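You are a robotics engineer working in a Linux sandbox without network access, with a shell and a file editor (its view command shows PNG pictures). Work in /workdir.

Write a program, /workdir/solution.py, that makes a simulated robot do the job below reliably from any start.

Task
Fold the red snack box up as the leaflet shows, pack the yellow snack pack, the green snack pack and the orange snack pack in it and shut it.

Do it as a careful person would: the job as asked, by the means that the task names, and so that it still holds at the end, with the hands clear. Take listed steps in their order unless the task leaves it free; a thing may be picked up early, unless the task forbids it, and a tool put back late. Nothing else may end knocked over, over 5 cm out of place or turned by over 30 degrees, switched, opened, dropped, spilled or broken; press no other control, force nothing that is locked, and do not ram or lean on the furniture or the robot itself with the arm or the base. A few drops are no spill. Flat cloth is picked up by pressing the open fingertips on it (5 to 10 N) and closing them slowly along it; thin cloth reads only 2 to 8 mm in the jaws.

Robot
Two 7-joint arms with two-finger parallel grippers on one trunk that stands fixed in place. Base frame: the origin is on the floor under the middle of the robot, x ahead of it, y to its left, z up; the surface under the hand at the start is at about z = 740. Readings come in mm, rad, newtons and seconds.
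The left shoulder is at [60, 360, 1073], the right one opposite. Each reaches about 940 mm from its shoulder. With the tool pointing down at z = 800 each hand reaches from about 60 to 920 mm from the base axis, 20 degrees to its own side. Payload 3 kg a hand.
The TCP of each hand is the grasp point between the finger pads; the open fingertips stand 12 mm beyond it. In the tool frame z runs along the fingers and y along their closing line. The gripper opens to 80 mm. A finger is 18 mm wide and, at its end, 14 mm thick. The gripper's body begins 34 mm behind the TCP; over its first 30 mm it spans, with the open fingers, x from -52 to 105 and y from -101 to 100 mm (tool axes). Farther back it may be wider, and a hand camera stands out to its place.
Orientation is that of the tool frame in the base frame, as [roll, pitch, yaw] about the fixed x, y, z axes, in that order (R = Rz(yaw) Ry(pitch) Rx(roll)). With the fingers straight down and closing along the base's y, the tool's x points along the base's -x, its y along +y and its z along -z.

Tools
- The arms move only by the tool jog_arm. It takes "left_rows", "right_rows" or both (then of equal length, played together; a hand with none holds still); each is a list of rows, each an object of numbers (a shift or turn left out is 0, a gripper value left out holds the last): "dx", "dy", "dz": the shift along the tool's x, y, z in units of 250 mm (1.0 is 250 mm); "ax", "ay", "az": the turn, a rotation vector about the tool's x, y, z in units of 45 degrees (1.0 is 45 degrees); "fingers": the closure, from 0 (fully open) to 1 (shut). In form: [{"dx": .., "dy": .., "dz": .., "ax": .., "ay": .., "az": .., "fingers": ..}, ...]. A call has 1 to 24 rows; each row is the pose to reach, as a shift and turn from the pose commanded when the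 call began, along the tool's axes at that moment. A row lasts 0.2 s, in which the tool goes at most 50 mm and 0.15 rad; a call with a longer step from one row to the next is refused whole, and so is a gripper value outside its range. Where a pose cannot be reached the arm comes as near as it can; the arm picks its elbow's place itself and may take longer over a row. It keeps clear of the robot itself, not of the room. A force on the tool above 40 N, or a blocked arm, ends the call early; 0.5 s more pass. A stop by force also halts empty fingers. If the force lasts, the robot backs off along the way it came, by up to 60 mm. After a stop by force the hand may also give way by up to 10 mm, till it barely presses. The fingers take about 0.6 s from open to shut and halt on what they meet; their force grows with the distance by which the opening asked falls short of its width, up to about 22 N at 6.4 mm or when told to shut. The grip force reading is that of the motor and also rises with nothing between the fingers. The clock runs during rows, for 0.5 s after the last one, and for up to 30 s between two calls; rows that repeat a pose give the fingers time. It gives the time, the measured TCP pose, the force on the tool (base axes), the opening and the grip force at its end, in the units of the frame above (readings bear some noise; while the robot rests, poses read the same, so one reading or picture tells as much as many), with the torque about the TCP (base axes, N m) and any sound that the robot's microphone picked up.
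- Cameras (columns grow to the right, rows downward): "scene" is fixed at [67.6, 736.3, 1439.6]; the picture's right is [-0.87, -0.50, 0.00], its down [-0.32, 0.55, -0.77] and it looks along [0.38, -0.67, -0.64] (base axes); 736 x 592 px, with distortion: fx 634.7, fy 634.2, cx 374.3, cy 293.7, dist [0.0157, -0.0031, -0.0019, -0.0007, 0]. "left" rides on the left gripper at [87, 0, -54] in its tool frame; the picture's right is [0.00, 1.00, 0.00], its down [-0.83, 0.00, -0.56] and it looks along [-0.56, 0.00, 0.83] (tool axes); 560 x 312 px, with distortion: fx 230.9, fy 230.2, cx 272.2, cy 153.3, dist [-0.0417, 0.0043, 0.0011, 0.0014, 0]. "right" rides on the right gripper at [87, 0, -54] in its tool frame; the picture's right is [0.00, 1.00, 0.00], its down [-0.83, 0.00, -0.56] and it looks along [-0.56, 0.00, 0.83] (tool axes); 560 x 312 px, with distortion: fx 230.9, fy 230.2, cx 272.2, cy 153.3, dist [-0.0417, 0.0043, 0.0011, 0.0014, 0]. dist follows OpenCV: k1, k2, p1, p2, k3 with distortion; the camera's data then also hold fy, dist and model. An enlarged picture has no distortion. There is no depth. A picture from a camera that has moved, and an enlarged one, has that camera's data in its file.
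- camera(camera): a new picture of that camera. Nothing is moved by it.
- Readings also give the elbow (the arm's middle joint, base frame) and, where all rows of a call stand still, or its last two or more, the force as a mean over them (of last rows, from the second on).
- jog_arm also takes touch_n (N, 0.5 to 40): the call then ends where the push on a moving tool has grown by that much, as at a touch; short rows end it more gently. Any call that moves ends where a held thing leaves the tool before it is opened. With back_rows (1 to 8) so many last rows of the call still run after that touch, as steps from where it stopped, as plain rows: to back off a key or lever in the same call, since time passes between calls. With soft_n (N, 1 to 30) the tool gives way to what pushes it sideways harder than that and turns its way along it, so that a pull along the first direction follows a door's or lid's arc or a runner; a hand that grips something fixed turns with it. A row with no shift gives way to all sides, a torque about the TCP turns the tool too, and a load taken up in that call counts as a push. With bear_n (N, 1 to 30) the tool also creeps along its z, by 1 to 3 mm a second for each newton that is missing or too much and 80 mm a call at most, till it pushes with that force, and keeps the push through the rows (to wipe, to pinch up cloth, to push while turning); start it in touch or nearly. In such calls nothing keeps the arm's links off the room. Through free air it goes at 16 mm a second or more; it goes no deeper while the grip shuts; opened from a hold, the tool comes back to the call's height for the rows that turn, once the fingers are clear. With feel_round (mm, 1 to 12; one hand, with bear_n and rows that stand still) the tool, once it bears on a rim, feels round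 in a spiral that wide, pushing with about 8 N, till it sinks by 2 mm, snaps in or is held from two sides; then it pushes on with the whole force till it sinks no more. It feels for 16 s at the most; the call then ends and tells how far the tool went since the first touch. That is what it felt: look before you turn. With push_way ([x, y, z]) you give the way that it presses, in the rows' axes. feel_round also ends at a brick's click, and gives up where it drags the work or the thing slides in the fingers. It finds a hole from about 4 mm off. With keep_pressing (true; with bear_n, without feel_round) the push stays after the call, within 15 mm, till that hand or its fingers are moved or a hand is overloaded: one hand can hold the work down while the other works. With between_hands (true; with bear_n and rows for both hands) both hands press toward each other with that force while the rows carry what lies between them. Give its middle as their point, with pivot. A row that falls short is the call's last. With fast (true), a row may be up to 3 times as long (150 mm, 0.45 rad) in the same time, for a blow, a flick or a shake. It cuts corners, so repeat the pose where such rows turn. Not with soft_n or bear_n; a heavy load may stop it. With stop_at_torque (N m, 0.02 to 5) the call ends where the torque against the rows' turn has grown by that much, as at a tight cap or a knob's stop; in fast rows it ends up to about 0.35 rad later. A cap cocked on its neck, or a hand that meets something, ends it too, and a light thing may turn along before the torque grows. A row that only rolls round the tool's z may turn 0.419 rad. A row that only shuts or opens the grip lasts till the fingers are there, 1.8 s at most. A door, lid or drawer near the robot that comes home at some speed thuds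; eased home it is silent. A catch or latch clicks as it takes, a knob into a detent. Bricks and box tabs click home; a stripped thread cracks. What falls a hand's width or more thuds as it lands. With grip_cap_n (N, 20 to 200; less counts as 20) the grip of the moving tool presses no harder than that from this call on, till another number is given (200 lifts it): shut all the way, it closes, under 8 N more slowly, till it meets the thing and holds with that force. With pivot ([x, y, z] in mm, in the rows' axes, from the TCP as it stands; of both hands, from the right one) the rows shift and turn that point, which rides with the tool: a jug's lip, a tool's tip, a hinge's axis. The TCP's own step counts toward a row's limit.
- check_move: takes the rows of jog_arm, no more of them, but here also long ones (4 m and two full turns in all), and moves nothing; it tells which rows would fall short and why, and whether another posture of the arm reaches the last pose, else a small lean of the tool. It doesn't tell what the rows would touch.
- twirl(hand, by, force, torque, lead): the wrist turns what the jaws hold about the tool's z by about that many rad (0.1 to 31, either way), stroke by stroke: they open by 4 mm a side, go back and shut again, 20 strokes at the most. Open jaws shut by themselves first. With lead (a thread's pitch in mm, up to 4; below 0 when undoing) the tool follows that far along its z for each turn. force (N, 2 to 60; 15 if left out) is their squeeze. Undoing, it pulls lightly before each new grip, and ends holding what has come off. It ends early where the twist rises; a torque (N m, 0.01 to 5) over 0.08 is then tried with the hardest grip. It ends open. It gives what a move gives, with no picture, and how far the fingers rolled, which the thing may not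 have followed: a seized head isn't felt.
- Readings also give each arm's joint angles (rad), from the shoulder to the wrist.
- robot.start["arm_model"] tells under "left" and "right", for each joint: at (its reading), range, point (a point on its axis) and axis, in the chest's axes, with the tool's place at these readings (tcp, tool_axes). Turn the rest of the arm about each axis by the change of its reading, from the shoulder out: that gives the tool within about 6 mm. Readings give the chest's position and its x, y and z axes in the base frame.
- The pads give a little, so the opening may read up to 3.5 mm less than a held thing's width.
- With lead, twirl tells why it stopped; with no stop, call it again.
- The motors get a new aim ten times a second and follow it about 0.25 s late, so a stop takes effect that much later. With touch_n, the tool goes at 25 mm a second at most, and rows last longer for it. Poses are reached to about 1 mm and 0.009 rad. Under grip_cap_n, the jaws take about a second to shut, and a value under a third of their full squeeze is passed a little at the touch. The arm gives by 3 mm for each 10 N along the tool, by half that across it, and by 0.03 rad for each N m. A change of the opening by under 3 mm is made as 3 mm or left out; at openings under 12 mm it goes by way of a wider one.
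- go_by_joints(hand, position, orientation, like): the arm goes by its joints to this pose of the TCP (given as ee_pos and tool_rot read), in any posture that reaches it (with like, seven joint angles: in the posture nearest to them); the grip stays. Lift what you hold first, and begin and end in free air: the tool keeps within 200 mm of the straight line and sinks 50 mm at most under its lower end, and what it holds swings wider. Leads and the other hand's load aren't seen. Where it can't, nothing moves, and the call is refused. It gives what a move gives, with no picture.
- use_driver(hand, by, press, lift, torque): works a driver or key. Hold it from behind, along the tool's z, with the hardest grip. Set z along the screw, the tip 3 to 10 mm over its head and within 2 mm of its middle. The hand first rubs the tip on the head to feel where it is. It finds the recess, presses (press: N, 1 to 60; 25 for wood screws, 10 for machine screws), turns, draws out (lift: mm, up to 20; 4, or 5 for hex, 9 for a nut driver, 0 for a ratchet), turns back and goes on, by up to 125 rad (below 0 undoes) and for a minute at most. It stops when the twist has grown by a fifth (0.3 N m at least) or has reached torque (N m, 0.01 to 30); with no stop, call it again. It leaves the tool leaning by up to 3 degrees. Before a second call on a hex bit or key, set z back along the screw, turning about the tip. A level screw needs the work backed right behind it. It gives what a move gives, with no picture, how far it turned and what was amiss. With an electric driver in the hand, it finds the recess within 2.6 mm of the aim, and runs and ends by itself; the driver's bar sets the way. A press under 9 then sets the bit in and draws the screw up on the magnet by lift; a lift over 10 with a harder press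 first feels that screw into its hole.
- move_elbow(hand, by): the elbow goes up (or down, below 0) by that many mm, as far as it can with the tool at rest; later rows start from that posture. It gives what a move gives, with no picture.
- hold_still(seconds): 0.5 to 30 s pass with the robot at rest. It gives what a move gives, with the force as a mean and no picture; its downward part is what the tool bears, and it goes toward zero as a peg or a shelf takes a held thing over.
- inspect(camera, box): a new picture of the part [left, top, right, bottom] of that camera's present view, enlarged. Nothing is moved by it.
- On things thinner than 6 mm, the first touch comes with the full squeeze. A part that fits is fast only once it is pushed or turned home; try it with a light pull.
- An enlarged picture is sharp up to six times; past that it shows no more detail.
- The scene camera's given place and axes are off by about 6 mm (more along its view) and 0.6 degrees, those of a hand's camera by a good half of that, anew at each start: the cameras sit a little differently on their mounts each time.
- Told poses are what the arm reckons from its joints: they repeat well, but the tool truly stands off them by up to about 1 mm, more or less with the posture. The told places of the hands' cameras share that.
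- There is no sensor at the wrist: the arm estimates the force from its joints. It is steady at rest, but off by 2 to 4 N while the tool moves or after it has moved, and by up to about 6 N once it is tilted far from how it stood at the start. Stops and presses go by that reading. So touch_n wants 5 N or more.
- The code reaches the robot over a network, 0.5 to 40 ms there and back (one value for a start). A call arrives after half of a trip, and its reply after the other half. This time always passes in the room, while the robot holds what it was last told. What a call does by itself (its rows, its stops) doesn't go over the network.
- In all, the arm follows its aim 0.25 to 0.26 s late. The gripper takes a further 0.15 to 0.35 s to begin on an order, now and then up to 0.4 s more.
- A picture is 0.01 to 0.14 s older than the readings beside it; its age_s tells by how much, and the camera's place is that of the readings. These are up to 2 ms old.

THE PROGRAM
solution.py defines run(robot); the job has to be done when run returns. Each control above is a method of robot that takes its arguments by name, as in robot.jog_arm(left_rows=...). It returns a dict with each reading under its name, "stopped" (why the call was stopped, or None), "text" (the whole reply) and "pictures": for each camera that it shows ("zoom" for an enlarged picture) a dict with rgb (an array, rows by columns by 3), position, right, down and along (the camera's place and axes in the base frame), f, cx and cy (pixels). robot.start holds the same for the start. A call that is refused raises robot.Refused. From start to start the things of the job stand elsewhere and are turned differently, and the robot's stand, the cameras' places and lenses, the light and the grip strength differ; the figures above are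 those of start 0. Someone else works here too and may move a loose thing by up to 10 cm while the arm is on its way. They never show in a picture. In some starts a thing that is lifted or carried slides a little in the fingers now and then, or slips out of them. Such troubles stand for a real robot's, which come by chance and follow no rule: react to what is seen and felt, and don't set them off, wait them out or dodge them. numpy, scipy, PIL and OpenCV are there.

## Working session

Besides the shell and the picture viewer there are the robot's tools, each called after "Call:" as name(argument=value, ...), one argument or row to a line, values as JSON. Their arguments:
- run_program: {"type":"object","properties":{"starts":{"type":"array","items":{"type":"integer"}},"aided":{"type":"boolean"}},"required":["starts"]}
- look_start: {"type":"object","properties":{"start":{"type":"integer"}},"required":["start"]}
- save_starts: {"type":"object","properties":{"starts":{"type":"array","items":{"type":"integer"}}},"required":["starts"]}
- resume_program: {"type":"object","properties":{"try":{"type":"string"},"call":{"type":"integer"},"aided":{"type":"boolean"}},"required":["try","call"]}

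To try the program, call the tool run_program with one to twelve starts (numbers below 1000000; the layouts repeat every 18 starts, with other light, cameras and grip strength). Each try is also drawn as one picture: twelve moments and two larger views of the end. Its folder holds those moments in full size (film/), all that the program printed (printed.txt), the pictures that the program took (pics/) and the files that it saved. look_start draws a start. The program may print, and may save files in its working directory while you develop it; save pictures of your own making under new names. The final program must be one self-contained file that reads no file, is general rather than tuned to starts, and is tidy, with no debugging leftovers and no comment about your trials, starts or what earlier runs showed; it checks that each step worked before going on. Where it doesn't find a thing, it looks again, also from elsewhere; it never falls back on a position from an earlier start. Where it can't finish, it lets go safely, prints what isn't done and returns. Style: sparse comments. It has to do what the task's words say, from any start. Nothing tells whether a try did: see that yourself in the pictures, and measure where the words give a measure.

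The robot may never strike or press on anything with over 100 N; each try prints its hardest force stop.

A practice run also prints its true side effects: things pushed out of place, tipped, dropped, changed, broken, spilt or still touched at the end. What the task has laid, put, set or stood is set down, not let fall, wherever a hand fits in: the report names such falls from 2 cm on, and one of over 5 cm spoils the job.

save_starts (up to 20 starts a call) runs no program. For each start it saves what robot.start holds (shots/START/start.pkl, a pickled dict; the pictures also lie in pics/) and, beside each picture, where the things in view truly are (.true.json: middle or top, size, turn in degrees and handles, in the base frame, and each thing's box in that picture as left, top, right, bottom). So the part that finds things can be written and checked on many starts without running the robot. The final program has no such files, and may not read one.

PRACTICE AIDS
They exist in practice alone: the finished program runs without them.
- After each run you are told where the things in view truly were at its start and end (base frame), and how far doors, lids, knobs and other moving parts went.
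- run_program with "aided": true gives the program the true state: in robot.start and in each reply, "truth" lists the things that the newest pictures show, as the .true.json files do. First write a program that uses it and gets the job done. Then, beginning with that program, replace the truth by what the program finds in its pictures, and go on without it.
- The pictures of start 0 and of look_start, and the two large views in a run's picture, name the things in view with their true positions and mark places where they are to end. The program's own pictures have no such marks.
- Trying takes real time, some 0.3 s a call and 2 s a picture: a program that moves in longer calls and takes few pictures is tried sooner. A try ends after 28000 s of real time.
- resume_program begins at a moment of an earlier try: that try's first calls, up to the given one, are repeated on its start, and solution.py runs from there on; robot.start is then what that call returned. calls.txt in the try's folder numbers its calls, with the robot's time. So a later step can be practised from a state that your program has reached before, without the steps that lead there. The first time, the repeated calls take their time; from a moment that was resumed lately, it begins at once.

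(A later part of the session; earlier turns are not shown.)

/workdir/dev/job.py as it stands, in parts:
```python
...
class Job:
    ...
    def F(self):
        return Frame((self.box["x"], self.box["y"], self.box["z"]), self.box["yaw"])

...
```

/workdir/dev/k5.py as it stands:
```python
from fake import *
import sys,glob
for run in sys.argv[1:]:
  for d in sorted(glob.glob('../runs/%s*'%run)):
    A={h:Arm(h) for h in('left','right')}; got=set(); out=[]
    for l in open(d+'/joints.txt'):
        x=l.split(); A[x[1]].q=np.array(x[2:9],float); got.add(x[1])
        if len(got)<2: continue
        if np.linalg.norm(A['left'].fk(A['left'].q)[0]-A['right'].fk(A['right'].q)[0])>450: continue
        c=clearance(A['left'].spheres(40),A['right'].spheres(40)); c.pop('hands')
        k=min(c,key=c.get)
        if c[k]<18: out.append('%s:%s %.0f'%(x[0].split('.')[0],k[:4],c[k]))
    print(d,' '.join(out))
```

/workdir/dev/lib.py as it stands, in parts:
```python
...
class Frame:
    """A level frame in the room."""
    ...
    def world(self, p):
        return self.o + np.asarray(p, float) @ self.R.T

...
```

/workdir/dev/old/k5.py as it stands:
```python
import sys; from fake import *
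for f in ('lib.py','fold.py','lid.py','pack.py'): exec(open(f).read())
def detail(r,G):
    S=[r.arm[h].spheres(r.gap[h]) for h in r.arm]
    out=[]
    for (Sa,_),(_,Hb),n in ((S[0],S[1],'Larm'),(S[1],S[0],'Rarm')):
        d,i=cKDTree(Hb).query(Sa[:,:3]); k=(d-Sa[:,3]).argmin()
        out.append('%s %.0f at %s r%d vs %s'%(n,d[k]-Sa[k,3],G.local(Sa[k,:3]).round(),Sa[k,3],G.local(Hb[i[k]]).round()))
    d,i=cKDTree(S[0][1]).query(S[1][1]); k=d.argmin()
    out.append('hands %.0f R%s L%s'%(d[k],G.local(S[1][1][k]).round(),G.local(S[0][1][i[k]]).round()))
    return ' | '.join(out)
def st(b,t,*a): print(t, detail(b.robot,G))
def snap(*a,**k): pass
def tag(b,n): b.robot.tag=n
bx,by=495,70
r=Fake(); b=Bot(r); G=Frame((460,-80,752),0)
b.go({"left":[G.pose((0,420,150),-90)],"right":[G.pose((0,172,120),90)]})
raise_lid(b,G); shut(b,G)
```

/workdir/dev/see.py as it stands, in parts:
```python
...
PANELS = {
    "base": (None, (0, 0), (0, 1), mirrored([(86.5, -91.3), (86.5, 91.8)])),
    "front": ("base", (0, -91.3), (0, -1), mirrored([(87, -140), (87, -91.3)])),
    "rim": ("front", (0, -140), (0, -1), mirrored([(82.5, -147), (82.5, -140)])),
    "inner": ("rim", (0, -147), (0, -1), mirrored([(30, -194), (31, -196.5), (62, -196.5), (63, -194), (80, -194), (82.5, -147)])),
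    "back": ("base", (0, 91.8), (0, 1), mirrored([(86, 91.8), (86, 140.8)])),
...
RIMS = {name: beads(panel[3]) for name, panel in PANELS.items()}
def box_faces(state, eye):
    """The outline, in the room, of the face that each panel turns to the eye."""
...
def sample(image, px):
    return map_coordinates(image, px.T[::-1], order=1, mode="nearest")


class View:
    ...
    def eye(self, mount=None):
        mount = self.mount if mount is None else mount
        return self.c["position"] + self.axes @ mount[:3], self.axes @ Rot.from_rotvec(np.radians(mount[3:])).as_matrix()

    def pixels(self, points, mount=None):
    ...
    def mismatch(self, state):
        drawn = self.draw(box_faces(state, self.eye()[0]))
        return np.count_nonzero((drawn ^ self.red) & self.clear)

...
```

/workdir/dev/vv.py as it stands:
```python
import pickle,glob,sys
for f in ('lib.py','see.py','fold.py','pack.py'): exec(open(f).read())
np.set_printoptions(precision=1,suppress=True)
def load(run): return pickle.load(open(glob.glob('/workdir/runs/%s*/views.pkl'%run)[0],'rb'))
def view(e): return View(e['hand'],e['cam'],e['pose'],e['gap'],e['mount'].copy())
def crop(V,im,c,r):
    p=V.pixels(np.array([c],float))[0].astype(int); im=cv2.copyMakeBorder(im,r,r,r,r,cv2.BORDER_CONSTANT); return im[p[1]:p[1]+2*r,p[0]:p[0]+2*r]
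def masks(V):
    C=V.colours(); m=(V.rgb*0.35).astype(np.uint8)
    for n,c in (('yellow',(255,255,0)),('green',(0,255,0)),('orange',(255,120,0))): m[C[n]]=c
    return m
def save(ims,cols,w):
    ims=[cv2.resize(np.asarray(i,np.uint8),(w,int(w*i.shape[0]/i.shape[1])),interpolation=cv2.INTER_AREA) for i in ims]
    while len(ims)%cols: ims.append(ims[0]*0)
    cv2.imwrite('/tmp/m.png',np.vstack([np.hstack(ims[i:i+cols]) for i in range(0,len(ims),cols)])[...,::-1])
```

Call:
run_program(
  starts=[3,0,17,5],
  aided=true,
)

```text
start 3: the program ran to its end; ended at 100 s after 64 calls; force stops 1, the hardest at 40 N; side effects: order is still touched; order left side is still touched; picture: runs/053_start3/film.png
truly, at the start (base frame, mm): red snack box middle [432.0, 202.0, 753.0], turned 0.0 degrees; yellow snack pack middle [563.0, -95.0, 762.0], turned -63.0 degrees; red snack box inside top [432.0, 203.0, 755.0], turned 0.0 degrees; green snack pack middle [431.0, -92.0, 762.0], turned -92.0 degrees; orange snack pack middle [294.0, -81.0, 762.0], turned -100.0 degrees; red snack box right back ear middle [543.0, 317.0, 753.0], turned to 0.0 degrees (shut 90.0, open 0.0); red snack box right side middle [543.0, 201.0, 753.0], turned to 0.0 degrees (shut 90.0, open 0.0); red snack box right lid wing middle [533.0, 432.0, 753.0], turned to 0.0 degrees (shut 90.0, open 0.0); red snack box back wall middle [432.0, 318.0, 753.0], turned to -0.0 degrees (shut 90.0, open 0.0); order box board middle [432.0, 208.0, 746.0], turned -90.0 degrees; red snack box lid middle [432.0, 429.0, 753.0], turned to 0.0 degrees (shut 90.0, open 0.0); order box leaflet middle [800.0, 113.0, 873.0], turned -72.0 degrees; red snack box right front ear middle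 [542.0, 84.0, 753.0], turned to -0.0 degrees (shut 90.0, open 0.0); red snack box left back ear middle [321.0, 318.0, 753.0], turned to 0.0 degrees (shut 90.0, open 0.0); red snack box front wall middle [431.0, 85.0, 753.0], turned to -0.0 degrees (shut 90.0, open 0.0); red snack box lid flap middle [432.0, 535.0, 753.0], turned to 0.0 degrees (shut 90.0, open 0.0)
truly, at the end (base frame, mm): red snack box middle [383.0, 216.0, 757.0], turned -1.0 degrees; yellow snack pack middle [563.0, -95.0, 762.0], turned -63.0 degrees; red snack box inside top [383.0, 218.0, 759.0], turned -1.0 degrees; green snack pack middle [431.0, -92.0, 762.0], turned -92.0 degrees; orange snack pack middle [294.0, -81.0, 762.0], turned -100.0 degrees; order box board middle [432.0, 208.0, 746.0], turned -90.0 degrees; red snack box left side middle [278.0, 217.0, 777.0], turned to 38.3 degrees (shut 90.0, open 0.0); red snack box right side middle [494.0, 215.0, 753.0], turned to 2.5 degrees (shut 90.0, open 0.0); red snack box back wall middle [385.0, 332.0, 758.0], turned to 0.7 degrees (shut 90.0, open 0.0); red snack box front wall middle [382.0, 100.0, 757.0], turned to 0.5 degrees (shut 90.0, open 0.0); red snack box left front ear middle [277.0, 100.0, 777.0], turned to 0.0 degrees (shut 90.0, open 0.0); red snack box left back ear middle [280.0, 333.0, 777.0], turned to 0.1 degrees (shut 90.0, open 0.0); red snack box right back ear middle [496.0, 330.0, 754.0], turned to 0.1 degrees (shut 90.0, open 0.0); red snack box right front ear middle [493.0, 97.0, 754.0], turned to 0.2 degrees (shut 90.0, open 0.0); red snack box wall top middle [381.0, 72.0, 758.0], turned to -0.0 degrees (shut 90.0, open 0.0); red snack box inner wall middle [381.0, 44.0, 758.0], turned to -0.0 degrees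 (shut 90.0, open 0.0)
truly, parts that move: red snack box right back ear turns from 90 (shut) to 0 (open) degrees: 0 at the start, 0 to 0.1 on the way, 0.1 at the end; red snack box right side turns from 90 (shut) to 0 (open) degrees: 0 at the start, 0 to 2.8 on the way, 2.5 at the end; red snack box right lid wing turns from 90 (shut) to 0 (open) degrees: 0 at the start, 0 to 0 on the way, 0 at the end; red snack box back wall turns from 90 (shut) to 0 (open) degrees: -0 at the start, -0 to 0.8 on the way, 0.7 at the end; red snack box lid turns from 90 (shut) to 0 (open) degrees: 0 at the start, 0 to 0 on the way, -0 at the end; red snack box right front ear turns from 90 (shut) to 0 (open) degrees: -0 at the start, -0 to 0.2 on the way, 0.2 at the end; red snack box left back ear turns from 90 (shut) to 0 (open) degrees: 0 at the start, 0 to 0.1 on the way, 0.1 at the end; red snack box front wall turns from 90 (shut) to 0 (open) degrees: -0 at the start, -0 to 0.5 on the way, 0.5 at the end
=== find the blank call 0 t=0
SEE#0 l share 0.96 at 427.4 196.9 0.0 err -4.6 -5.1 0.0 
SEE#1 l share 0.51 at 426.2 198.8 0.0 err -5.8 -3.2 0.0 
SEE#2 l share 0.95 at 426.6 196.8 -0.0 err -5.4 -5.2 -0.0 
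landed 752.2 t=12 [426.3 197.6 755.2] F[-0.4  1.8 -1.4] box 431,202,753 y0 t0 
SEE#9 r share 1.00 at 430.9 201.2 -0.1 err -0.1 -0.8 -0.1 
{'left': array([ 4.8,  0.9,  6. , -0.2,  0.1,  0.2]), 'right': array([ 1.3,  0.5, -3.2,  0. , -0.1, -0. ])}
board [430.9 209.2 752.2] 0.0 ([432.0, 208.0, 746.0], -90.0)
=== draw the blank clear call 26 t=35
PACKS#10 y [ 138. -297.] err [ 6. -1.] -2 | g [  -0. -293.] err [-0.  0.] -0 | o [-137. -283.] err [-1. -1.] -0
goal [360.9 220.3 752.2] 0.0
SEE#11 l share 1.00 at 430.9 201.4 -0.1 err -0.1 -0.6 -0.1 
dragged t=53 [365.4 249.2 754.8] F[ 6.6  0.9 14.1] box 373,212,753 y0 t0 
SEE#12 l share 0.99 at 370.0 212.9 -0.4 err -1.0 -0.1 -0.4 
dragged t=64 [364.8 249.1 755. ] F[ 6.1  0.4 14.4] box 368,216,753 y0 t0 
SEE#13 l share 0.98 at 365.4 216.4 -0.3 err -0.6 0.4 -0.3 
=== fold the sides call 47 t=68
in z0=-5.1 t=87 [-45.6   8.2  -5.8] F[-5.9 -0.2  0.1] box 367,216,753 y0 t0 
up t=90 [-28.2   7.9  29.7] F[-7.9 -2.7 -0.4] box 369,216,753 y0 t0 nS=46
out t=92 box 369,216,753 y-1 t0 nS=19
53 t=95 [-26.7   8.1  30.4] F[-5.7 -1.9 -0.3] box 369,216,753 y0 t0 nS=46
   ! t=95.8 right hand out of reach, approached as far as the arm can: row 1 (row 1: the arm would meet the other arm; short by 3.0 mm and 0.07 rad)
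   ! t=95.8 right off by [-55.1 -23.4  -4. ] F [-8.1 -0.1  0.2]
stand the near side up: out of reach
FAIL call 59 t=96 box 370,216,753 y-1 t0 
   ! t=97.5 stopped in row 1 (left hand): the force on the tool passed its limit at 40 N  L[3.4 0.6 3.3] R[-3.2  1.1 -0.3]
Stopped: stopped in row 1 (left hand): the force on the tool passed its limit at 40 N (the readings are from after the stop); the commanded pose is now the measured one. Not done: fold the sides, fold the ears, lock the front wall, pack the snacks, fold the wings and the flap, shut the lid.
   ! t=99.8 right hand out of reach, approached as far as the arm can: row 1 (row 1: the arm would meet the other arm; short by 12.0 mm and 0.0 rad)
   ! t=99.8 right off by [ 19.1  -0.  -56.5] F [-4.2  0.7 -1. ]
The hands are not parked: out of reach
end t=100 box 383,216,757 y-1 t3 nS=38 fS=2 nFE=0 fFE=0 nBE=0 fBE=0 FW=0 WT=-0 IW=-0 BW=1

start 0: the program ran to its end; ended at 374 s after 171 calls; force stops 0; side effects: none; picture: runs/053_start0/film.png
truly, at the start (base frame, mm): red snack box middle [435.0, 100.0, 753.0], turned -5.0 degrees; yellow snack pack middle [572.0, -180.0, 762.0], turned -95.0 degrees; red snack box inside top [435.0, 102.0, 755.0], turned -5.0 degrees; green snack pack middle [419.0, -254.0, 762.0], turned -88.0 degrees; orange snack pack middle [360.0, -230.0, 762.0], turned -89.0 degrees; order box leaflet middle [758.0, 45.0, 873.0], turned -79.0 degrees; red snack box right back ear middle [556.0, 205.0, 753.0], turned to 0.0 degrees (shut 90.0, open 0.0); red snack box right side middle [545.0, 90.0, 753.0], turned to 0.0 degrees (shut 90.0, open 0.0); red snack box right lid wing middle [557.0, 320.0, 753.0], turned to 0.0 degrees (shut 90.0, open 0.0); red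 snack box inner wall middle [418.0, -70.0, 753.0], turned to 0.0 degrees (shut 90.0, open 0.0); red snack box back wall middle [446.0, 216.0, 753.0], turned to -0.0 degrees (shut 90.0, open 0.0); red snack box wall top middle [421.0, -43.0, 753.0], turned to -0.0 degrees (shut 90.0, open 0.0); order box board middle [445.0, 70.0, 746.0], turned -90.0 degrees; red snack box lid middle [456.0, 327.0, 753.0], turned to 0.0 degrees (shut 90.0, open 0.0); red snack box right front ear middle [534.0, -27.0, 753.0], turned to -0.0 degrees (shut 90.0, open 0.0); red snack box front wall middle [424.0, -15.0, 753.0], turned to -0.0 degrees (shut 90.0, open 0.0)
truly, at the end (base frame, mm): red snack box middle [382.0, 120.0, 754.0], turned -3.0 degrees; yellow snack pack middle [572.0, -180.0, 762.0], turned -95.0 degrees; red snack box inside top [382.0, 121.0, 756.0], turned -3.0 degrees; green snack pack middle [419.0, -254.0, 762.0], turned -88.0 degrees; orange snack pack middle [360.0, -230.0, 762.0], turned -89.0 degrees; red snack box lid flap middle [397.0, 453.0, 754.0], turned to 0.1 degrees (shut 90.0, open 0.0); red snack box lid middle [392.0, 347.0, 753.0], turned to 1.2 degrees (shut 90.0, open 0.0); red snack box right lid wing middle [494.0, 345.0, 754.0], turned to 0.2 degrees (shut 90.0, open 0.0); red snack box left lid wing middle [292.0, 355.0, 754.0], turned to 0.1 degrees (shut 90.0, open 0.0); red snack box right back ear middle [492.0, 226.0, 776.0], turned to -30.1 degrees (shut 90.0, open 0.0); red snack box back wall middle [387.0, 236.0, 754.0], turned to -1.5 degrees (shut 90.0, open 0.0); red snack box left back ear middle [327.0, 211.0, 778.0], turned to 89.2 degrees (shut 90.0, open 0.0); red snack box inner wall middle [374.0, -52.0, 754.0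], turned to -0.0 degrees (shut 90.0, open 0.0); red snack box wall top middle [375.0, -24.0, 754.0], turned to -0.0 degrees (shut 90.0, open 0.0); red snack box front wall middle [376.0, 3.0, 754.0], turned to 0.5 degrees (shut 90.0, open 0.0)
truly, parts that move: red snack box right back ear turns from 90 (shut) to 0 (open) degrees: 0 at the start, -64.1 to 0.1 on the way, -30.1 at the end; red snack box right side turns from 90 (shut) to 0 (open) degrees: 0 at the start, 0 to 156.3 on the way, 77.9 at the end; red snack box right lid wing turns from 90 (shut) to 0 (open) degrees: 0 at the start, 0 to 0.2 on the way, 0.2 at the end; red snack box inner wall turns from 90 (shut) to 0 (open) degrees: 0 at the start, 0 to 0 on the way, -0 at the end; red snack box back wall turns from 90 (shut) to 0 (open) degrees: -0 at the start, -1.5 to 0.1 on the way, -1.5 at the end; red snack box wall top turns from 90 (shut) to 0 (open) degrees: -0 at the start, -0 to -0 on the way, -0 at the end; red snack box lid turns from 90 (shut) to 0 (open) degrees: 0 at the start, 0 to 1.7 on the way, 1.2 at the end; red snack box right front ear turns from 90 (shut) to 0 (open) degrees: -0 at the start, -56.6 to 172 on the way, 103.3 at the end
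.    0.5] F[9.5 0.5 0.2] box 376,116,753 y-3 t0 fS=2
up t=144 [-28.1   7.8  37.2] F[11.5  0.6  1.9] box 376,117,753 y-3 t0 fS=52
out t=146 box 376,117,753 y-3 t0 fS=22
53 t=148 [-26.1   8.6  30.9] F[ 3.7  2.2 -3.9] box 376,118,754 y-3 t0 fS=51
   elbow t=154 left swing 51 at [ 335.  451. 1225.]
top t=158 [35.9  9.  18.3] F[ 3.   3.2 22.9] box 376,118,753 y-3 t0 fS=156 fFE=-56 fBE=-63
held t=161 [35.9  9.  18.2] F[ 3.   3.3 22.9] box 376,118,753 y-3 t0 
rest t=165 box 376,118,753 y-3 t0 fS=91 fFE=-30 fBE=-34
SEE#14 l share 0.98 at 376.4 117.6 -3.2 err 0.4 0.6 -0.2 fS=91(91) fFE=-31(-30) fBE=-35(-34)
=== fold the ears call 89 t=181
ear top t=206 [-69.6 -40.9  26.3] F[ 1.8 -2.1  0.2] box 376,118,753 y-3 t0 nS=78 nFE=154 bw~-0
held t=210 [-69.9 -40.7  26.3] F[ 0.4 -1.5  0.1] box 376,118,753 y-3 t0  bw~-0
ear rest t=216 box 376,118,753 y-3 t0 nS=81 nFE=90 bw~-0
ear top t=227 [ 69.8 -40.1  25.7] F[-1.7 -1.5  1. ] box 377,118,754 y-3 t0 fS=80 fFE=154 bw~-1
held t=232 [ 70.1 -39.9  25.7] F[-0.9 -0.8  0.5] box 378,119,754 y-3 t0  bw~-1
ear rest t=236 box 378,119,754 y-3 t0 fS=82 fFE=89 bw~-1
ear top t=249 [-68.9  42.7  26.6] F[1.4 1.9 0.2] box 377,119,753 y-3 t0 nS=77 nBE=154
held t=254 [-69.1  42.7  26.6] F[1.4 2.7 0.1] box 376,118,753 y-3 t0 
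ear rest t=259 box 376,118,753 y-3 t0 nS=80 nBE=89
nudge t=264 [-99.4 -20.6  37.6] F[-0.8  1.9 -1.5] box 376,118,753 y-3 t0 nS=91
nudged t=265 box 376,118,753 y-3 t0 
SEE#15 l share 0.97 at 376.4 118.2 -3.4 err 0.4 0.2 -0.4 nS=92(91) fS=82(82)
EARS nFE=89(90) nBE=89(89) fFE=-30(89) fBE=-30(-34)
ear top t=302 [ 68.9 -38.3  25.9] F[-5.   2.9 -0.2] box 379,119,754 y-3 t0 fS=78 fFE=172 bw~-1
held t=306 [ 69.4 -38.5  26. ] F[-4.   3.5 -0.9] box 380,119,754 y-3 t0  bw~-1
ear rest t=311 box 380,119,754 y-3 t0 fFE=103 bw~-1
SEE#16 l share 0.97 at 379.3 118.6 -3.0 err 0.3 -0.4 -0.0 nS=92(91) fS=78(78)
EARS nFE=89(90) nBE=89(89) fFE=-30(102) fBE=-30(-32)
ear top t=348 [ 68.9 -38.9  26. ] F[-3.2  2.7  2.2] box 382,120,754 y-3 t0 fFE=172 LID=2 bw~-1
held t=352 [ 69.2 -38.9  26. ] F[-2.4  2.6  1.7] box 382,120,754 y-3 t0  bw~-1
ear rest t=357 box 382,120,754 y-3 t0 fFE=104 bw~-1
SEE#17 l share 0.97 at 382.1 119.8 -2.7 err 0.1 -0.2 0.3 nS=92(91) fS=77(78)
EARS nFE=89(90) nBE=89(89) fFE=-30(103) fBE=-30(-30)
Stopped: could not turn the ears in. Not done: fold the ears, lock the front wall, pack the snacks, fold the wings and the flap, shut the lid.
end t=374 box 382,120,754 y-3 t0 nBE=89 fBE=-30 FW=0 WT=-0 IW=-0 BW=-2 LID=1 nW=0 fW=0 FL=0

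start 17: the program ran to its end; ended at 459 s after 224 calls; force stops 1, the hardest at 68 N; side effects: none; picture: runs/053_start17/film.png
truly, at the start (base frame, mm): red snack box middle [512.0, 243.0, 753.0], turned -2.0 degrees; yellow snack pack middle [623.0, -132.0, 762.0], turned -87.0 degrees; red snack box inside top [512.0, 244.0, 755.0], turned -2.0 degrees; green snack pack middle [554.0, -160.0, 762.0], turned 80.0 degrees; orange snack pack middle [459.0, -28.0, 762.0], turned -144.0 degrees; red snack box back wall middle [516.0, 359.0, 753.0], turned to -0.0 degrees (shut 90.0, open 0.0); red snack box inner wall middle [506.0, 71.0, 753.0], turned to 0.0 degrees (shut 90.0, open 0.0); red snack box left back ear middle [406.0, 362.0, 753.0], turned to 0.0 degrees (shut 90.0, open 0.0); red snack box left side middle [401.0, 246.0, 753.0], turned to 0.0 degrees (shut 90.0, open 0.0); red snack box right back ear middle [627.0, 354.0, 753.0], turned to 0.0 degrees (shut 90.0, open 0.0); red snack box wall top middle [507.0, 98.0, 753.0], turned to -0.0 degrees (shut 90.0, open 0.0); red snack box right side middle [623.0, 239.0, 753.0], turned to 0.0 degrees (shut 90.0, open 0.0); red snack box right front ear middle [619.0, 121.0, 753.0], turned to -0.0 degrees (shut 90.0, open 0.0); red snack box lid middle [520.0, 470.0, 753.0], turned to -0.0 degrees (shut 90.0, open 0.0); order box board middle [539.0, 168.0, 746.0], turned -90.0 degrees; red snack box front wall middle [508.0, 126.0, 753.0], turned to -0.0 degrees (shut 90.0, open 0.0)
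truly, at the end (base frame, mm): red snack box middle [478.0, -374.0, 52.0], turned -95.0 degrees; yellow snack pack middle [623.0, -132.0, 762.0], turned -87.0 degrees; red snack box inside top [476.0, -374.0, 50.0], turned -95.0 degrees; green snack pack middle [554.0, -160.0, 762.0], turned 80.0 degrees; orange snack pack middle [459.0, -28.0, 762.0], turned -144.0 degrees; order box board middle [539.0, 168.0, 746.0], turned -90.0 degrees
truly, parts that move: red snack box back wall turns from 90 (shut) to 0 (open) degrees: -0 at the start, -9 to 22 on the way, 6.4 at the end; red snack box inner wall turns from 90 (shut) to 0 (open) degrees: 0 at the start, 0 to 109.8 on the way, 92.9 at the end; red snack box left back ear turns from 90 (shut) to 0 (open) degrees: 0 at the start, -59.1 to 153.4 on the way, 88.2 at the end; red snack box left side turns from 90 (shut) to 0 (open) degrees: 0 at the start, 0 to 156.1 on the way, 90.4 at the end; red snack box right back ear turns from 90 (shut) to 0 (open) degrees: 0 at the start, -63.7 to 153.1 on the way, 88.3 at the end; red snack box wall top turns from 90 (shut) to 0 (open) degrees: -0 at the start, -0.1 to 98 on the way, 36.4 at the end; red snack box right side turns from 90 (shut) to 0 (open) degrees: 0 at the start, 0 to 156.2 on the way, 90.9 at the end; red snack box right front ear turns from 90 (shut) to 0 (open) degrees: -0 at the start, -56.7 to 171.9 on the way, 89.1 at the end
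=85(85) nBE=89(89) fFE=101(101) fBE=89(89)
=== lock the front wall call 173 t=377
in z0=0.0 t=395 [ -11.2 -208.2    0. ] F[ -0.1 -11.2   1.7] box 488,274,753 y0 t0 BW=-0 LID=0
18 t=396 [ -11.7 -201.7   25.5] F[ 0.2 -8.9  0.6] box 488,275,753 y0 t0 FW=8 WT=9 IW=8
55 t=398 [ -11.5 -156.9   68.8] F[ 1.5 -5.4  0.3] box 488,275,753 y0 t0 FW=26 WT=43 IW=14
90 t=401 [ -11.4 -130.2   66.2] F[ 0.3 -3.7  1.3] box 488,275,753 y0 t0 FW=53 WT=58 IW=12
roll t=402 [ -11.3 -116.7   63.9] F[ 0.3 -3.8  2.1] box 488,275,753 y0 t0 nFE=87 FW=60 WT=62
roll t=403 [ -11.4 -104.3   56.4] F[ 0.2 -3.6  0.4] box 488,275,753 y0 t0 FW=66 WT=71
roll t=404 [-11.4 -94.6  50.5] F[ 1.4 -4.2  1.4] box 488,275,753 y0 t0 nS=88 WT=82
roll t=406 [-11.2 -86.3  47.3] F[ 0.6 -4.5  2.2] box 488,275,753 y0 t0 FW=72 WT=87 IW=10
roll t=406 [-10.8 -78.9  44.6] F[ 0.9 -4.3  4. ] box 488,275,753 y0 t0 nFE=89 FW=86 WT=83 IW=8
down t=407 [-10.9 -76.   40.3] F[ 1.2 -3.4  3.6] box 488,275,753 y0 t0 nFE=93 FW=91 WT=88
down t=409 [-10.4 -77.   35.2] F[ 1.1 -1.9  2.9] box 488,275,753 y0 t0 fFE=98 IW=24
down t=410 [-10.3 -77.1  27.2] F[ 0.6 -5.7  6.8] box 488,275,753 y0 t0 nS=90 nFE=91 fFE=94 WT=98 IW=32
down t=413 [-10.8 -80.3  18.3] F[ 2.2 -3.8  3.9] box 488,275,753 y0 t0 IW=54
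pinch 18.2 t=416 [-10.7 -83.7  13.1] F[ 0.3 -4.5  6.5] box 488,275,753 y0 t0 fFE=91 WT=78 IW=88
pinch 9.1 t=418 [-10.8 -88.7  13.3] F[ 0.3 -4.9  7.3] box 488,275,753 y0 t0 WT=70 IW=110
palm t=420 [-10.8 -88.4  13.2] F[ -4.2 -11.4  21.8] box 488,275,753 y0 t0 
   ! t=421.5 stopped in row 1 (right hand): the force on the tool passed its limit at 68 N  L[-0.2 -1.1 -0.2] R[ 0.2 -0.4  0.4]
lock the front wall: stopped in row 1 (right hand): the force on the tool passed its limit at 68 N (the readings are from after the stop); the commanded pose is now the measured one
FAIL call 199 t=422 box 488,268,753 y0 t0 FW=88 WT=74 IW=80
   HEARD heard: thud
   ! t=436.0 : thud
SEE#18 l share 0.00 at 487.5 275.3 -0.1 err 9.5 649.3 94.9 FW=90(22)
SEE#19 l share 0.08 at 483.7 93.8 -89.4 err 5.7 467.8 5.6 FW=7(22)
SEE#20 l share 0.35 at 981.2 169.3 -28.1 err 503.2 543.3 66.9 FW=229(22)
SEE#21 l share 0.00 at 487.5 275.3 -0.1 err 9.5 649.3 94.9 FW=90(22)
SEE#22 l share 0.08 at 485.1 90.5 -90.1 err 7.1 464.5 4.9 FW=6(22)
SEE#23 l share 0.35 at 977.4 170.6 -29.0 err 499.4 544.6 66.0 FW=227(22)
Stopped: the box is not to be made out. Not done: lock the front wall, pack the snacks, fold the wings and the flap, shut the lid.
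end t=459 box 478,-374,52 y-95 t178

start 5: the program ran to its end; ended at 331 s after 151 calls; force stops 0; side effects: none; picture: runs/053_start5/film.png
truly, at the start (base frame, mm): red snack box middle [636.0, 153.0, 753.0], turned -1.0 degrees; yellow snack pack middle [758.0, -195.0, 762.0], turned 14.0 degrees; red snack box inside top [636.0, 155.0, 755.0], turned -1.0 degrees; green snack pack middle [720.0, -82.0, 762.0], turned 11.0 degrees; orange snack pack middle [479.0, -183.0, 762.0], turned -68.0 degrees; red snack box left side middle [525.0, 154.0, 753.0], turned to 0.0 degrees (shut 90.0, open 0.0); red snack box left back ear middle [526.0, 270.0, 753.0], turned to 0.0 degrees (shut 90.0, open 0.0); red snack box left front ear middle [524.0, 37.0, 753.0], turned to -0.0 degrees (shut 90.0, open 0.0); order box board middle [636.0, 160.0, 746.0], turned -91.0 degrees; red snack box back wall middle [637.0, 270.0, 753.0], turned to -0.0 degrees (shut 90.0, open 0.0); red snack box front wall middle [635.0, 37.0, 753.0], turned to -0.0 degrees (shut 90.0, open 0.0); red snack box inner wall middle [635.0, -18.0, 753.0], turned to 0.0 degrees (shut 90.0, open 0.0); red snack box wall top middle [635.0, 9.0, 753.0], turned to -0.0 degrees (shut 90.0, open 0.0); red snack box left lid wing middle [537.0, 385.0, 753.0], turned to 0.0 degrees (shut 90.0, open 0.0); red snack box right side middle [747.0, 152.0, 753.0], turned to 0.0 degrees (shut 90.0, open 0.0); red snack box lid middle [638.0, 381.0, 753.0], turned to 0.0 degrees (shut 90.0, open 0.0)
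truly, at the end (base frame, mm): red snack box middle [583.0, 155.0, 754.0], turned -1.0 degrees; yellow snack pack middle [758.0, -195.0, 762.0], turned 14.0 degrees; red snack box inside top [583.0, 157.0, 756.0], turned -1.0 degrees; green snack pack middle [720.0, -82.0, 762.0], turned 11.0 degrees; orange snack pack middle [479.0, -182.0, 762.0], turned -68.0 degrees; red snack box left lid wing middle [486.0, 388.0, 754.0], turned to 0.1 degrees (shut 90.0, open 0.0); red snack box lid flap middle [589.0, 489.0, 754.0], turned to 0.1 degrees (shut 90.0, open 0.0); red snack box lid middle [587.0, 383.0, 754.0], turned to 1.2 degrees (shut 90.0, open 0.0); red snack box left back ear middle [481.0, 269.0, 777.0], turned to -30.6 degrees (shut 90.0, open 0.0); red snack box back wall middle [585.0, 272.0, 754.0], turned to -1.5 degrees (shut 90.0, open 0.0); red snack box right lid wing middle [688.0, 384.0, 754.0], turned to 0.2 degrees (shut 90.0, open 0.0); red snack box right back ear middle [690.0, 266.0, 776.0], turned to -29.2 degrees (shut 90.0, open 0.0); red snack box left side middle [493.0, 157.0, 778.0], turned to 81.4 degrees (shut 90.0, open 0.0)
truly, parts that move: red snack box left side turns from 90 (shut) to 0 (open) degrees: 0 at the start, 0 to 155.7 on the way, 81.4 at the end; red snack box left back ear turns from 90 (shut) to 0 (open) degrees: 0 at the start, -59 to 0 on the way, -30.6 at the end; red snack box left front ear turns from 90 (shut) to 0 (open) degrees: -0 at the start, -61.7 to 154.6 on the way, 90.7 at the end; red snack box back wall turns from 90 (shut) to 0 (open) degrees: -0 at the start, -1.5 to 0.2 on the way, -1.5 at the end; red snack box front wall turns from 90 (shut) to 0 (open) degrees: -0 at the start, -0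 to 0.6 on the way, 0.5 at the end; red snack box inner wall turns from 90 (shut) to 0 (open) degrees: 0 at the start, 0 to 0 on the way, -0 at the end; red snack box wall top turns from 90 (shut) to 0 (open) degrees: -0 at the start, -0 to -0 on the way, -0 at the end; red snack box left lid wing turns from 90 (shut) to 0 (open) degrees: 0 at the start, 0 to 0.1 on the way, 0.1 at the end
3] box 578,152,753 y-1 t0 nS=44
top t=94 [38.6 10.9 19.4] F[-2.2 -4.7 16.1] box 578,152,753 y-2 t0 nS=153 nFE=-51 nBE=-51
held t=98 [39.5 10.7 18. ] F[-0.1 -2.9 13.6] box 578,152,753 y-2 t0 nS=156 nFE=-62 nBE=-59
rest t=101 box 578,152,753 y-2 t0 nS=90 nFE=-32 nBE=-30
SEE#12 l share 0.95 at 575.7 153.9 -1.6 err 0.7 0.9 0.4 nS=90(90) nFE=14(-32) nBE=-32(-30)
in z0=0.2 t=133 [-47.4   8.5   1.4] F[11.6 -1.3 -0.6] box 575,154,753 y-1 t0 fS=3
up t=136 [-27.3   8.2  38.4] F[7.1 1.5 2.3] box 575,154,753 y-1 t0 fS=54
out t=138 box 575,154,753 y-1 t0 fS=23
53 t=140 [-25.3   8.6  30.8] F[ 3.9  0.7 -2.7] box 575,154,754 y-1 t1 fS=53
top t=150 [36.   8.2 18.8] F[-0.8  3.5 19.5] box 576,154,753 y-2 t0 fS=156 fFE=-58 fBE=-63
held t=153 [35.9  8.3 18.7] F[-0.6  3.1 19.2] box 576,154,753 y-2 t0 
rest t=156 box 576,154,753 y-2 t0 fS=90 fFE=-30 fBE=-34
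SEE#13 l share 0.95 at 576.1 154.4 -1.6 err 0.1 0.4 0.4 fS=90(90) fFE=-32(-30) fBE=-35(-34)
=== fold the ears call 81 t=170
ear top t=194 [-69.4 -39.8  25.7] F[ 2.  -1.5  4. ] box 577,154,754 y-2 t0 nS=78 nFE=155 bw~-0
held t=198 [-69.5 -39.6  25.8] F[2.2 0.3 4.4] box 577,154,754 y-2 t0  bw~-0
ear rest t=203 box 577,154,754 y-2 t0 nS=81 nFE=91 bw~-0
ear top t=214 [ 69.3 -40.1  26.1] F[-1.6 -4.4  2.1] box 577,155,754 y-2 t0 fS=80 fFE=154 bw~-0
held t=219 [ 69.4 -40.   26. ] F[-1.  -4.   1.6] box 578,155,754 y-2 t0  bw~-0
ear rest t=225 box 578,155,754 y-2 t0 fS=82 fFE=89 bw~-0
SEE#14 l share 0.97 at 577.5 155.4 -1.6 err 0.5 1.4 0.4 nS=82(81) fS=82(82)
EARS nFE=91(91) nBE=-30(-31) fFE=-30(89) fBE=-30(-33)
ear top t=261 [ 68.3 -39.2  26.5] F[-3.8  0.4  2.9] box 581,155,754 y-1 t0 fS=77 fFE=172 LID=2 bw~-1
held t=266 [ 68.8 -39.2  26.5] F[-2.7  0.5  2.5] box 581,155,754 y-1 t0  bw~-1
ear rest t=270 box 581,155,754 y-1 t0 fFE=103 bw~-1
SEE#15 l share 0.97 at 580.7 155.7 -1.2 err 0.7 0.7 -0.2 nS=82(81) fS=77(78)
EARS nFE=91(91) nBE=-30(-31) fFE=-30(102) fBE=-30(-31)
ear top t=306 [ 68.6 -38.4  25.8] F[-2.8 -2.3  4.6] box 584,156,754 y-1 t0 fFE=172 bw~-1
held t=310 [ 68.7 -38.7  25.7] F[-2.1 -0.8  4.7] box 584,155,754 y-1 t0  bw~-1
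ear rest t=315 box 584,156,754 y-1 t0 fFE=104 bw~-1
SEE#16 l share 0.97 at 583.6 156.4 -0.9 err 0.6 1.4 0.1 nS=82(81) fS=77(78)
EARS nFE=91(91) nBE=-30(-31) fFE=-30(103) fBE=-30(-29)
Stopped: could not turn the ears in. Not done: fold the ears, lock the front wall, pack the snacks, fold the wings and the flap, shut the lid.
end t=331 box 583,155,754 y-1 t0 nS=81 nBE=-31 fBE=-29 BW=-2 LID=1 nW=0 fW=0 FL=0
```

```bash
cd /workdir/dev && python3 k5.py 053; tail -5 ../runs/053_start3/joints.txt; cat v7.py; python3 v7.py 053_start0;  python3 v7.py 053_start5; python3 v7.py 053_start17
```

```text
../runs/053_start0 
../runs/053_start17 144:arms 16
../runs/053_start3 
../runs/053_start5 
95.1 right 1.571 0.623 -0.258 2.032 -0.435 0.473 0.180 81.000 -111.000 1282.900 234.900 216.300 789.100 89.867 -20.029 0.339
95.8 right 1.571 0.623 -0.262 2.035 -0.435 0.468 0.188 81.000 -111.000 1282.900 235.200 216.500 789.400 89.395 -19.973 0.094
97.5 right 1.576 0.625 -0.262 2.033 -0.438 0.468 0.195 80.200 -110.000 1283.100 233.300 217.000 788.000 89.415 -20.086 0.205
99.1 right 1.578 0.625 -0.260 2.033 -0.436 0.468 0.197 80.200 -110.000 1283.100 231.800 217.200 787.900 89.415 -20.086 0.205
99.8 right 1.578 0.625 -0.260 2.033 -0.436 0.468 0.197 80.200 -110.000 1283.100 231.800 217.200 787.900 89.415 -20.086 0.205
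from vv import *
src=open('see.py').read(); exec(src[src.index('def ear_angle'):].replace("return angles[5 + dip.argmax()] if dip.max() > 0.11 else None","return '%d/%.2f'%(angles[5+dip.argmax()],dip.max())"))
for run in sys.argv[1:]:
  L=load(run)
  for k,e in enumerate(L):
    if e['stage'] in('fold the sides','fold the ears') and 'state' in e:
        V=view(e); print(run,k,[(ear_angle(V,e['state'],a+' '+w+' ear'), round(e['truth'].get(n+' '+w+' ear',{}).get('now',-999))) for w in ('front','back') for a,n in (('near','left'),('far','right'))])
053_start0 13 [(None, -34), (None, 0), (None, -31), (None, 0)]
053_start0 14 [(None, -34), (None, -30), (None, -31), (None, -34)]
053_start0 15 [(np.int64(89), 90), (None, 89), (np.int64(89), 89), (None, -34)]
053_start0 16 [(np.int64(89), 90), (None, 102), (np.int64(89), 89), (None, -32)]
053_start0 17 [(np.int64(89), 90), (None, 103), (np.int64(89), 89), (None, -30)]
053_start5 12 [(None, -32), (None, 0), (None, -30), (None, 0)]
053_start5 13 [(None, -32), (None, -30), (None, -30), (None, -34)]
053_start5 14 [(np.int64(91), 91), (None, 89), (None, -31), (None, -33)]
053_start5 15 [(np.int64(91), 91), (None, 102), (None, -31), (None, -31)]
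053_start5 16 [(np.int64(91), 91), (None, 103), (None, -31), (None, -29)]
053_start17 13 [(None, -33), (None, 0), (None, -31), (None, 0)]
053_start17 14 [(None, -33), (None, -30), (None, -31), (None, -34)]
053_start17 15 [(np.int64(85), 85), (None, 85), (None, -31), (None, -33)]
053_start17 16 [(np.int64(85), 85), (np.int64(101), 101), (None, -30), (None, -33)]
053_start17 17 [(np.int64(83), 85), (np.int64(101), 101), (np.int64(89), 89), (np.int64(89), 89)]
```

```bash
cd /workdir/dev && cat > v10.py <<'E'
from vv import *
ims=[]
for run,k in (('053_start0',15),('053_start5',14),('053_start17',15),('053_start17',17)):
    e=load(run)[k]; V=view(e); s=e['state']; F=Frame((s['x'],s['y'],s['z']),s['yaw'])
    ims.append(crop(V,V.rgb,F.world((0,0,25)),330))
save(ims,2,660)
E
python3 v10.py
```

```text
(no output)
```

View /tmp/m.png

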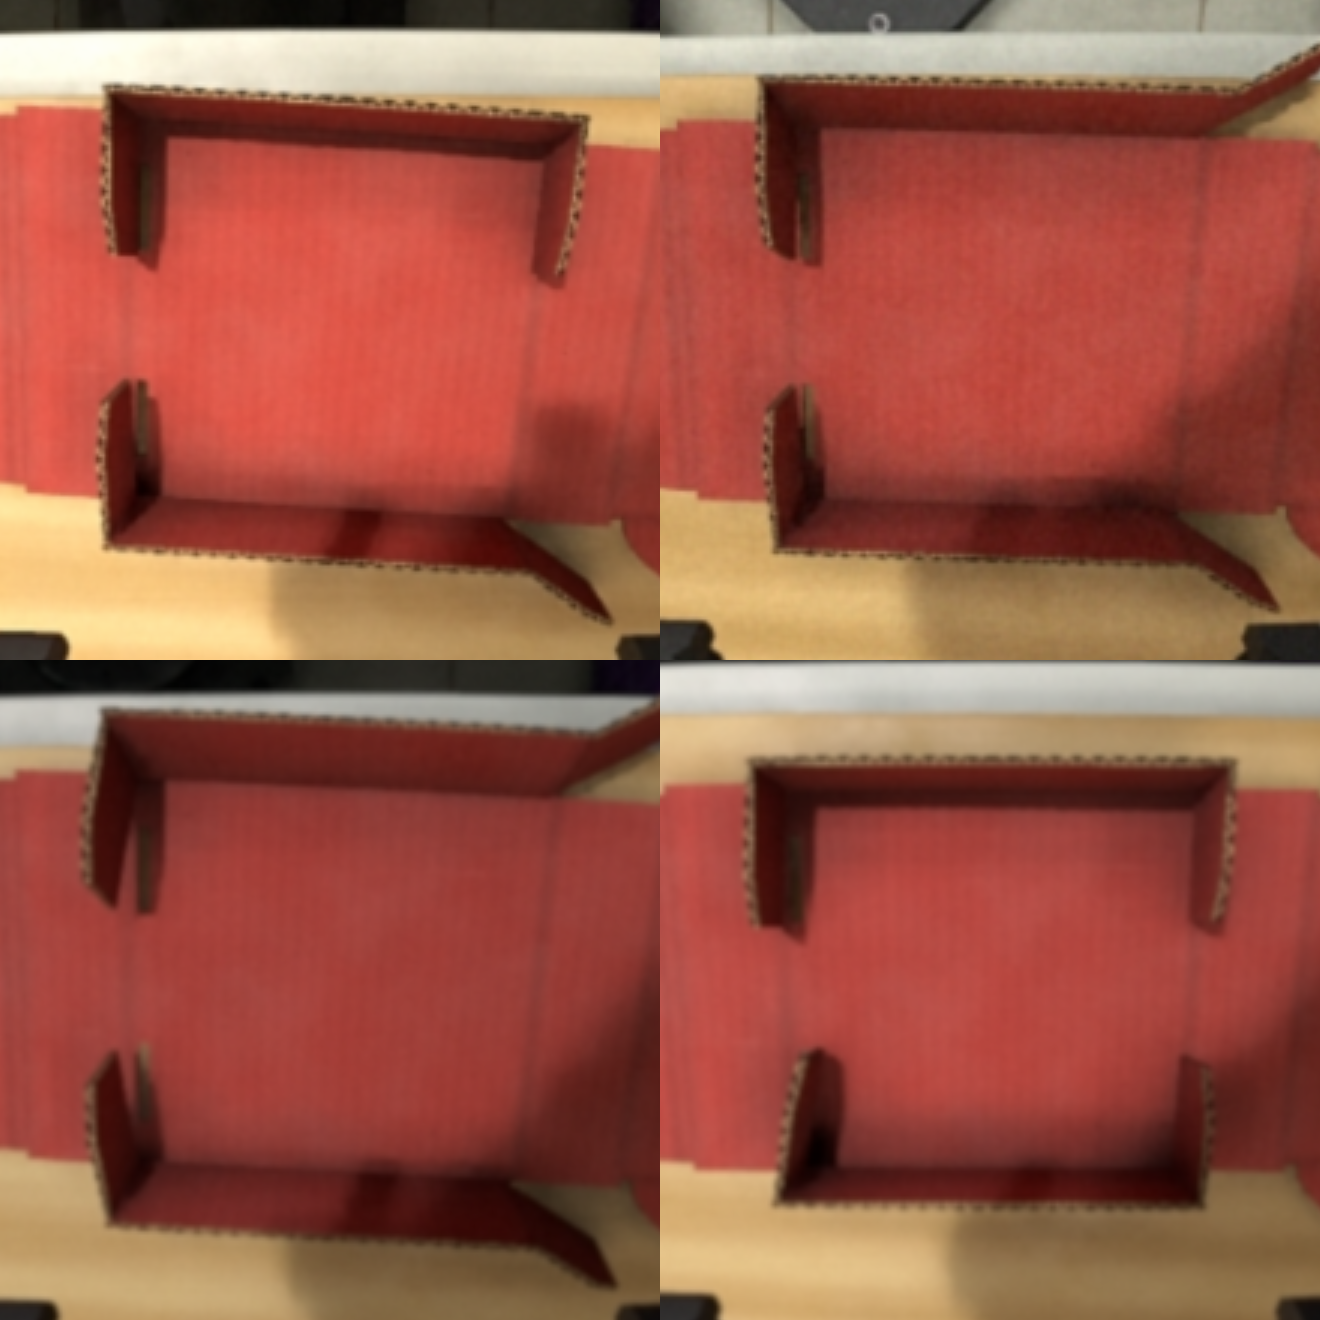

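```bash
cd /workdir/dev && cat > v11.py <<'E'
from vv import *
def ang(view,state,name,img,lo=132,w=5):
    u, v = np.abs(RIMS[name]).T
    top, angles = (u > lo) & (v > 97), np.arange(20, 141, 2)
    edges = [box_faces({**state, name: a}, view.eye()[0])[list(PANELS).index(name)][top] for a in angles]
    r = np.array([sample(img, view.pixels(edge)).mean() for edge in edges])
    dip = np.minimum(r[:-2*w], r[2*w:]) - r[w:-w]
    return '%d/%.2f'%(angles[w + dip.argmax()] + 3, dip.max())
for run in sys.argv[1:]:
  L=load(run)
  for k,e in enumerate(L):
    if e['stage'] in('fold the ears',) and 'state' in e:
        V=view(e); r,g,b=cv2.split(V.rgb); out=[]
        for w in ('front','back'):
          for a,n in (('near','left'),('far','right')):
            name=a+' '+w+' ear'; s=e['state']
            out.append('(%d) %s %s m%d'%(round(e['truth'].get(n+' '+w+' ear',{}).get('now',-999)),ang(V,s,name,V.redness),ang(V,s,name,-(g-b)/(r+10)),min(V.mismatch({**s,name:x}) for x in (-45,-30,-15,0))-V.mismatch({**s,name:90})))
        print(run[-2:],k,' | '.join(out))
E
python3 v11.py 053_start0 053_start5 053_start17 052_start4 052_start3
```

```text
t0 15 (90) 89/0.29 89/0.09 m388 | (89) 89/0.10 89/0.04 m1182 | (89) 89/0.25 89/0.07 m287 | (-34) 33/0.01 127/-0.00 m-817
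t0 16 (90) 89/0.27 89/0.08 m345 | (102) 101/0.07 101/0.03 m743 | (89) 89/0.26 89/0.08 m337 | (-32) 41/0.02 41/0.01 m-1348
t0 17 (90) 89/0.26 89/0.08 m392 | (103) 103/0.08 103/0.02 m764 | (89) 89/0.25 87/0.07 m254 | (-30) 39/0.02 37/0.01 m-1329
t5 14 (91) 91/0.25 91/0.08 m747 | (89) 89/0.11 89/0.04 m825 | (-31) 133/0.00 133/0.00 m-1197 | (-33) 33/0.02 129/0.00 m-911
t5 15 (91) 91/0.20 91/0.07 m801 | (102) 101/0.09 101/0.02 m519 | (-31) 133/0.01 133/0.00 m-1223 | (-31) 39/0.03 39/0.01 m-1471
t5 16 (91) 91/0.24 91/0.07 m808 | (103) 103/0.09 103/0.02 m454 | (-31) 133/0.00 133/-0.00 m-1263 | (-29) 43/0.03 45/0.01 m-1700
17 15 (85) 85/0.16 85/0.07 m2400 | (85) 85/0.01 85/0.02 m1567 | (-31) 33/0.03 33/0.00 m-2865 | (-33) 45/0.02 41/0.00 m-1102
17 16 (85) 85/0.19 85/0.06 m1647 | (101) 101/0.13 101/0.05 m459 | (-30) 131/-0.00 129/0.00 m-2016 | (-33) 33/0.01 33/-0.00 m-464
17 17 (85) 83/0.26 85/0.08 m383 | (101) 101/0.23 101/0.07 m102 | (89) 89/0.25 89/0.08 m274 | (89) 89/0.16 89/0.06 m269
t4 17 (89) 89/0.29 91/0.06 m398 | (89) 89/0.14 89/0.05 m857 | (89) 89/0.26 89/0.07 m466 | (-32) 33/0.04 33/0.01 m-1234
t4 18 (89) 89/0.31 91/0.07 m393 | (89) 89/0.25 93/0.07 m369 | (89) 89/0.27 89/0.08 m445 | (89) 89/0.20 87/0.07 m532
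t3 23 (88) 87/0.25 89/0.08 m714 | (88) 89/0.17 89/0.05 m714 | (90) 89/0.24 89/0.07 m801 | (-32) 33/-0.01 129/-0.00 m-749
t3 24 (88) 87/0.26 89/0.08 m641 | (88) 89/0.20 89/0.06 m398 | (90) 89/0.24 89/0.07 m738 | (88) 89/0.16 89/0.06 m507
```

```bash
cd /workdir/runs/053_start17 && sed -n 190,208p calls.txt | cut -c1-260; awk '$1>412 && $1<440' joints.txt | cut -d' ' -f1,2,10-; ls film; ls pics | grep zoom.png; grep -n "SEE#17" -B3 -A2 printed.txt
```

```text
190 407.4 s jog_arm
191 409.3 s jog_arm
192 410.5 s jog_arm
193 411.9 s jog_arm
194 413.1 s jog_arm
195 414.4 s jog_arm
196 416.5 s jog_arm
197 418.0 s jog_arm
198 420.5 s jog_arm
199 421.5 s jog_arm
200 421.6 s inspect
201 423.1 s jog_arm
202 424.6 s jog_arm
203 426.0 s jog_arm
204 427.2 s jog_arm
205 428.5 s jog_arm
206 429.4 s jog_arm
207 431.1 s jog_arm
208 434.3 s go_by_joints
413.1 right 274.100 -167.000 1228.000 476.600 193.400 782.600 -0.309 -0.214 -7.711
414.4 right 266.100 -151.000 1215.900 476.900 195.000 777.600 -0.320 -0.116 -0.205
416.5 right 267.000 -154.100 1218.900 476.700 191.400 777.500 -0.206 -0.004 -1.065
418.0 right 266.200 -153.800 1220.900 476.600 186.600 777.700 -0.206 -0.115 -0.023
420.5 right 266.200 -153.800 1220.900 476.600 186.900 777.600 -0.206 -0.172 -0.023
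421.5 right 266.000 -152.100 1218.100 475.400 189.100 771.600 -0.206 -0.286 0.092
423.1 right 266.000 -152.100 1218.100 475.900 188.400 772.200 -0.206 -0.287 -0.022
424.6 right 254.000 -166.000 1250.000 474.900 189.500 830.600 -0.091 -0.229 0.092
426.0 right 243.000 -177.000 1273.000 474.900 190.500 880.000 -0.023 -0.287 -0.206
427.2 left 221.100 533.800 1297.000 503.900 401.800 769.300 -180.404 -0.395 0.896
428.5 left 183.000 508.900 1335.900 502.700 404.600 826.300 -180.229 -0.344 0.035
429.4 left 147.900 484.000 1361.700 503.600 404.000 876.800 -180.229 -0.344 0.035
431.1 right 173.000 -278.900 1369.100 464.200 5.000 932.000 -0.378 -0.114 0.092
436.0 right 1.200 -361.100 1393.900 440.700 -360.300 1011.900 59.794 -0.120 0.203
437.1 left 125.000 472.100 1372.800 510.700 360.500 929.700 -180.172 -0.287 -0.090
00_0s.png
01_23s.png
02_49s.png
03_66s.png
04_94s.png
05_120s.png
06_154s.png
07_201s.png
08_250s.png
09_296s.png
10_375s.png
11_459s.png
240_zoom.png
265_zoom.png
56-ear rest t=357 box 488,275,754 y0 t0 nS=81 nBE=89
57-nudge t=362 [-99.3  50.1  38. ] F[-1.6  0.5 -1.3] box 488,275,754 y0 t0 nS=92
58-nudged t=364 box 488,275,754 y0 t0 
59:SEE#17 l share 0.96 at 487.5 275.3 -0.1 err -0.5 0.3 -0.1 nS=92(91) fS=91(91)
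60-EARS nFE=85(85) nBE=89(89) fFE=101(101) fBE=89(89)
61-=== lock the front wall call 173 t=377
```

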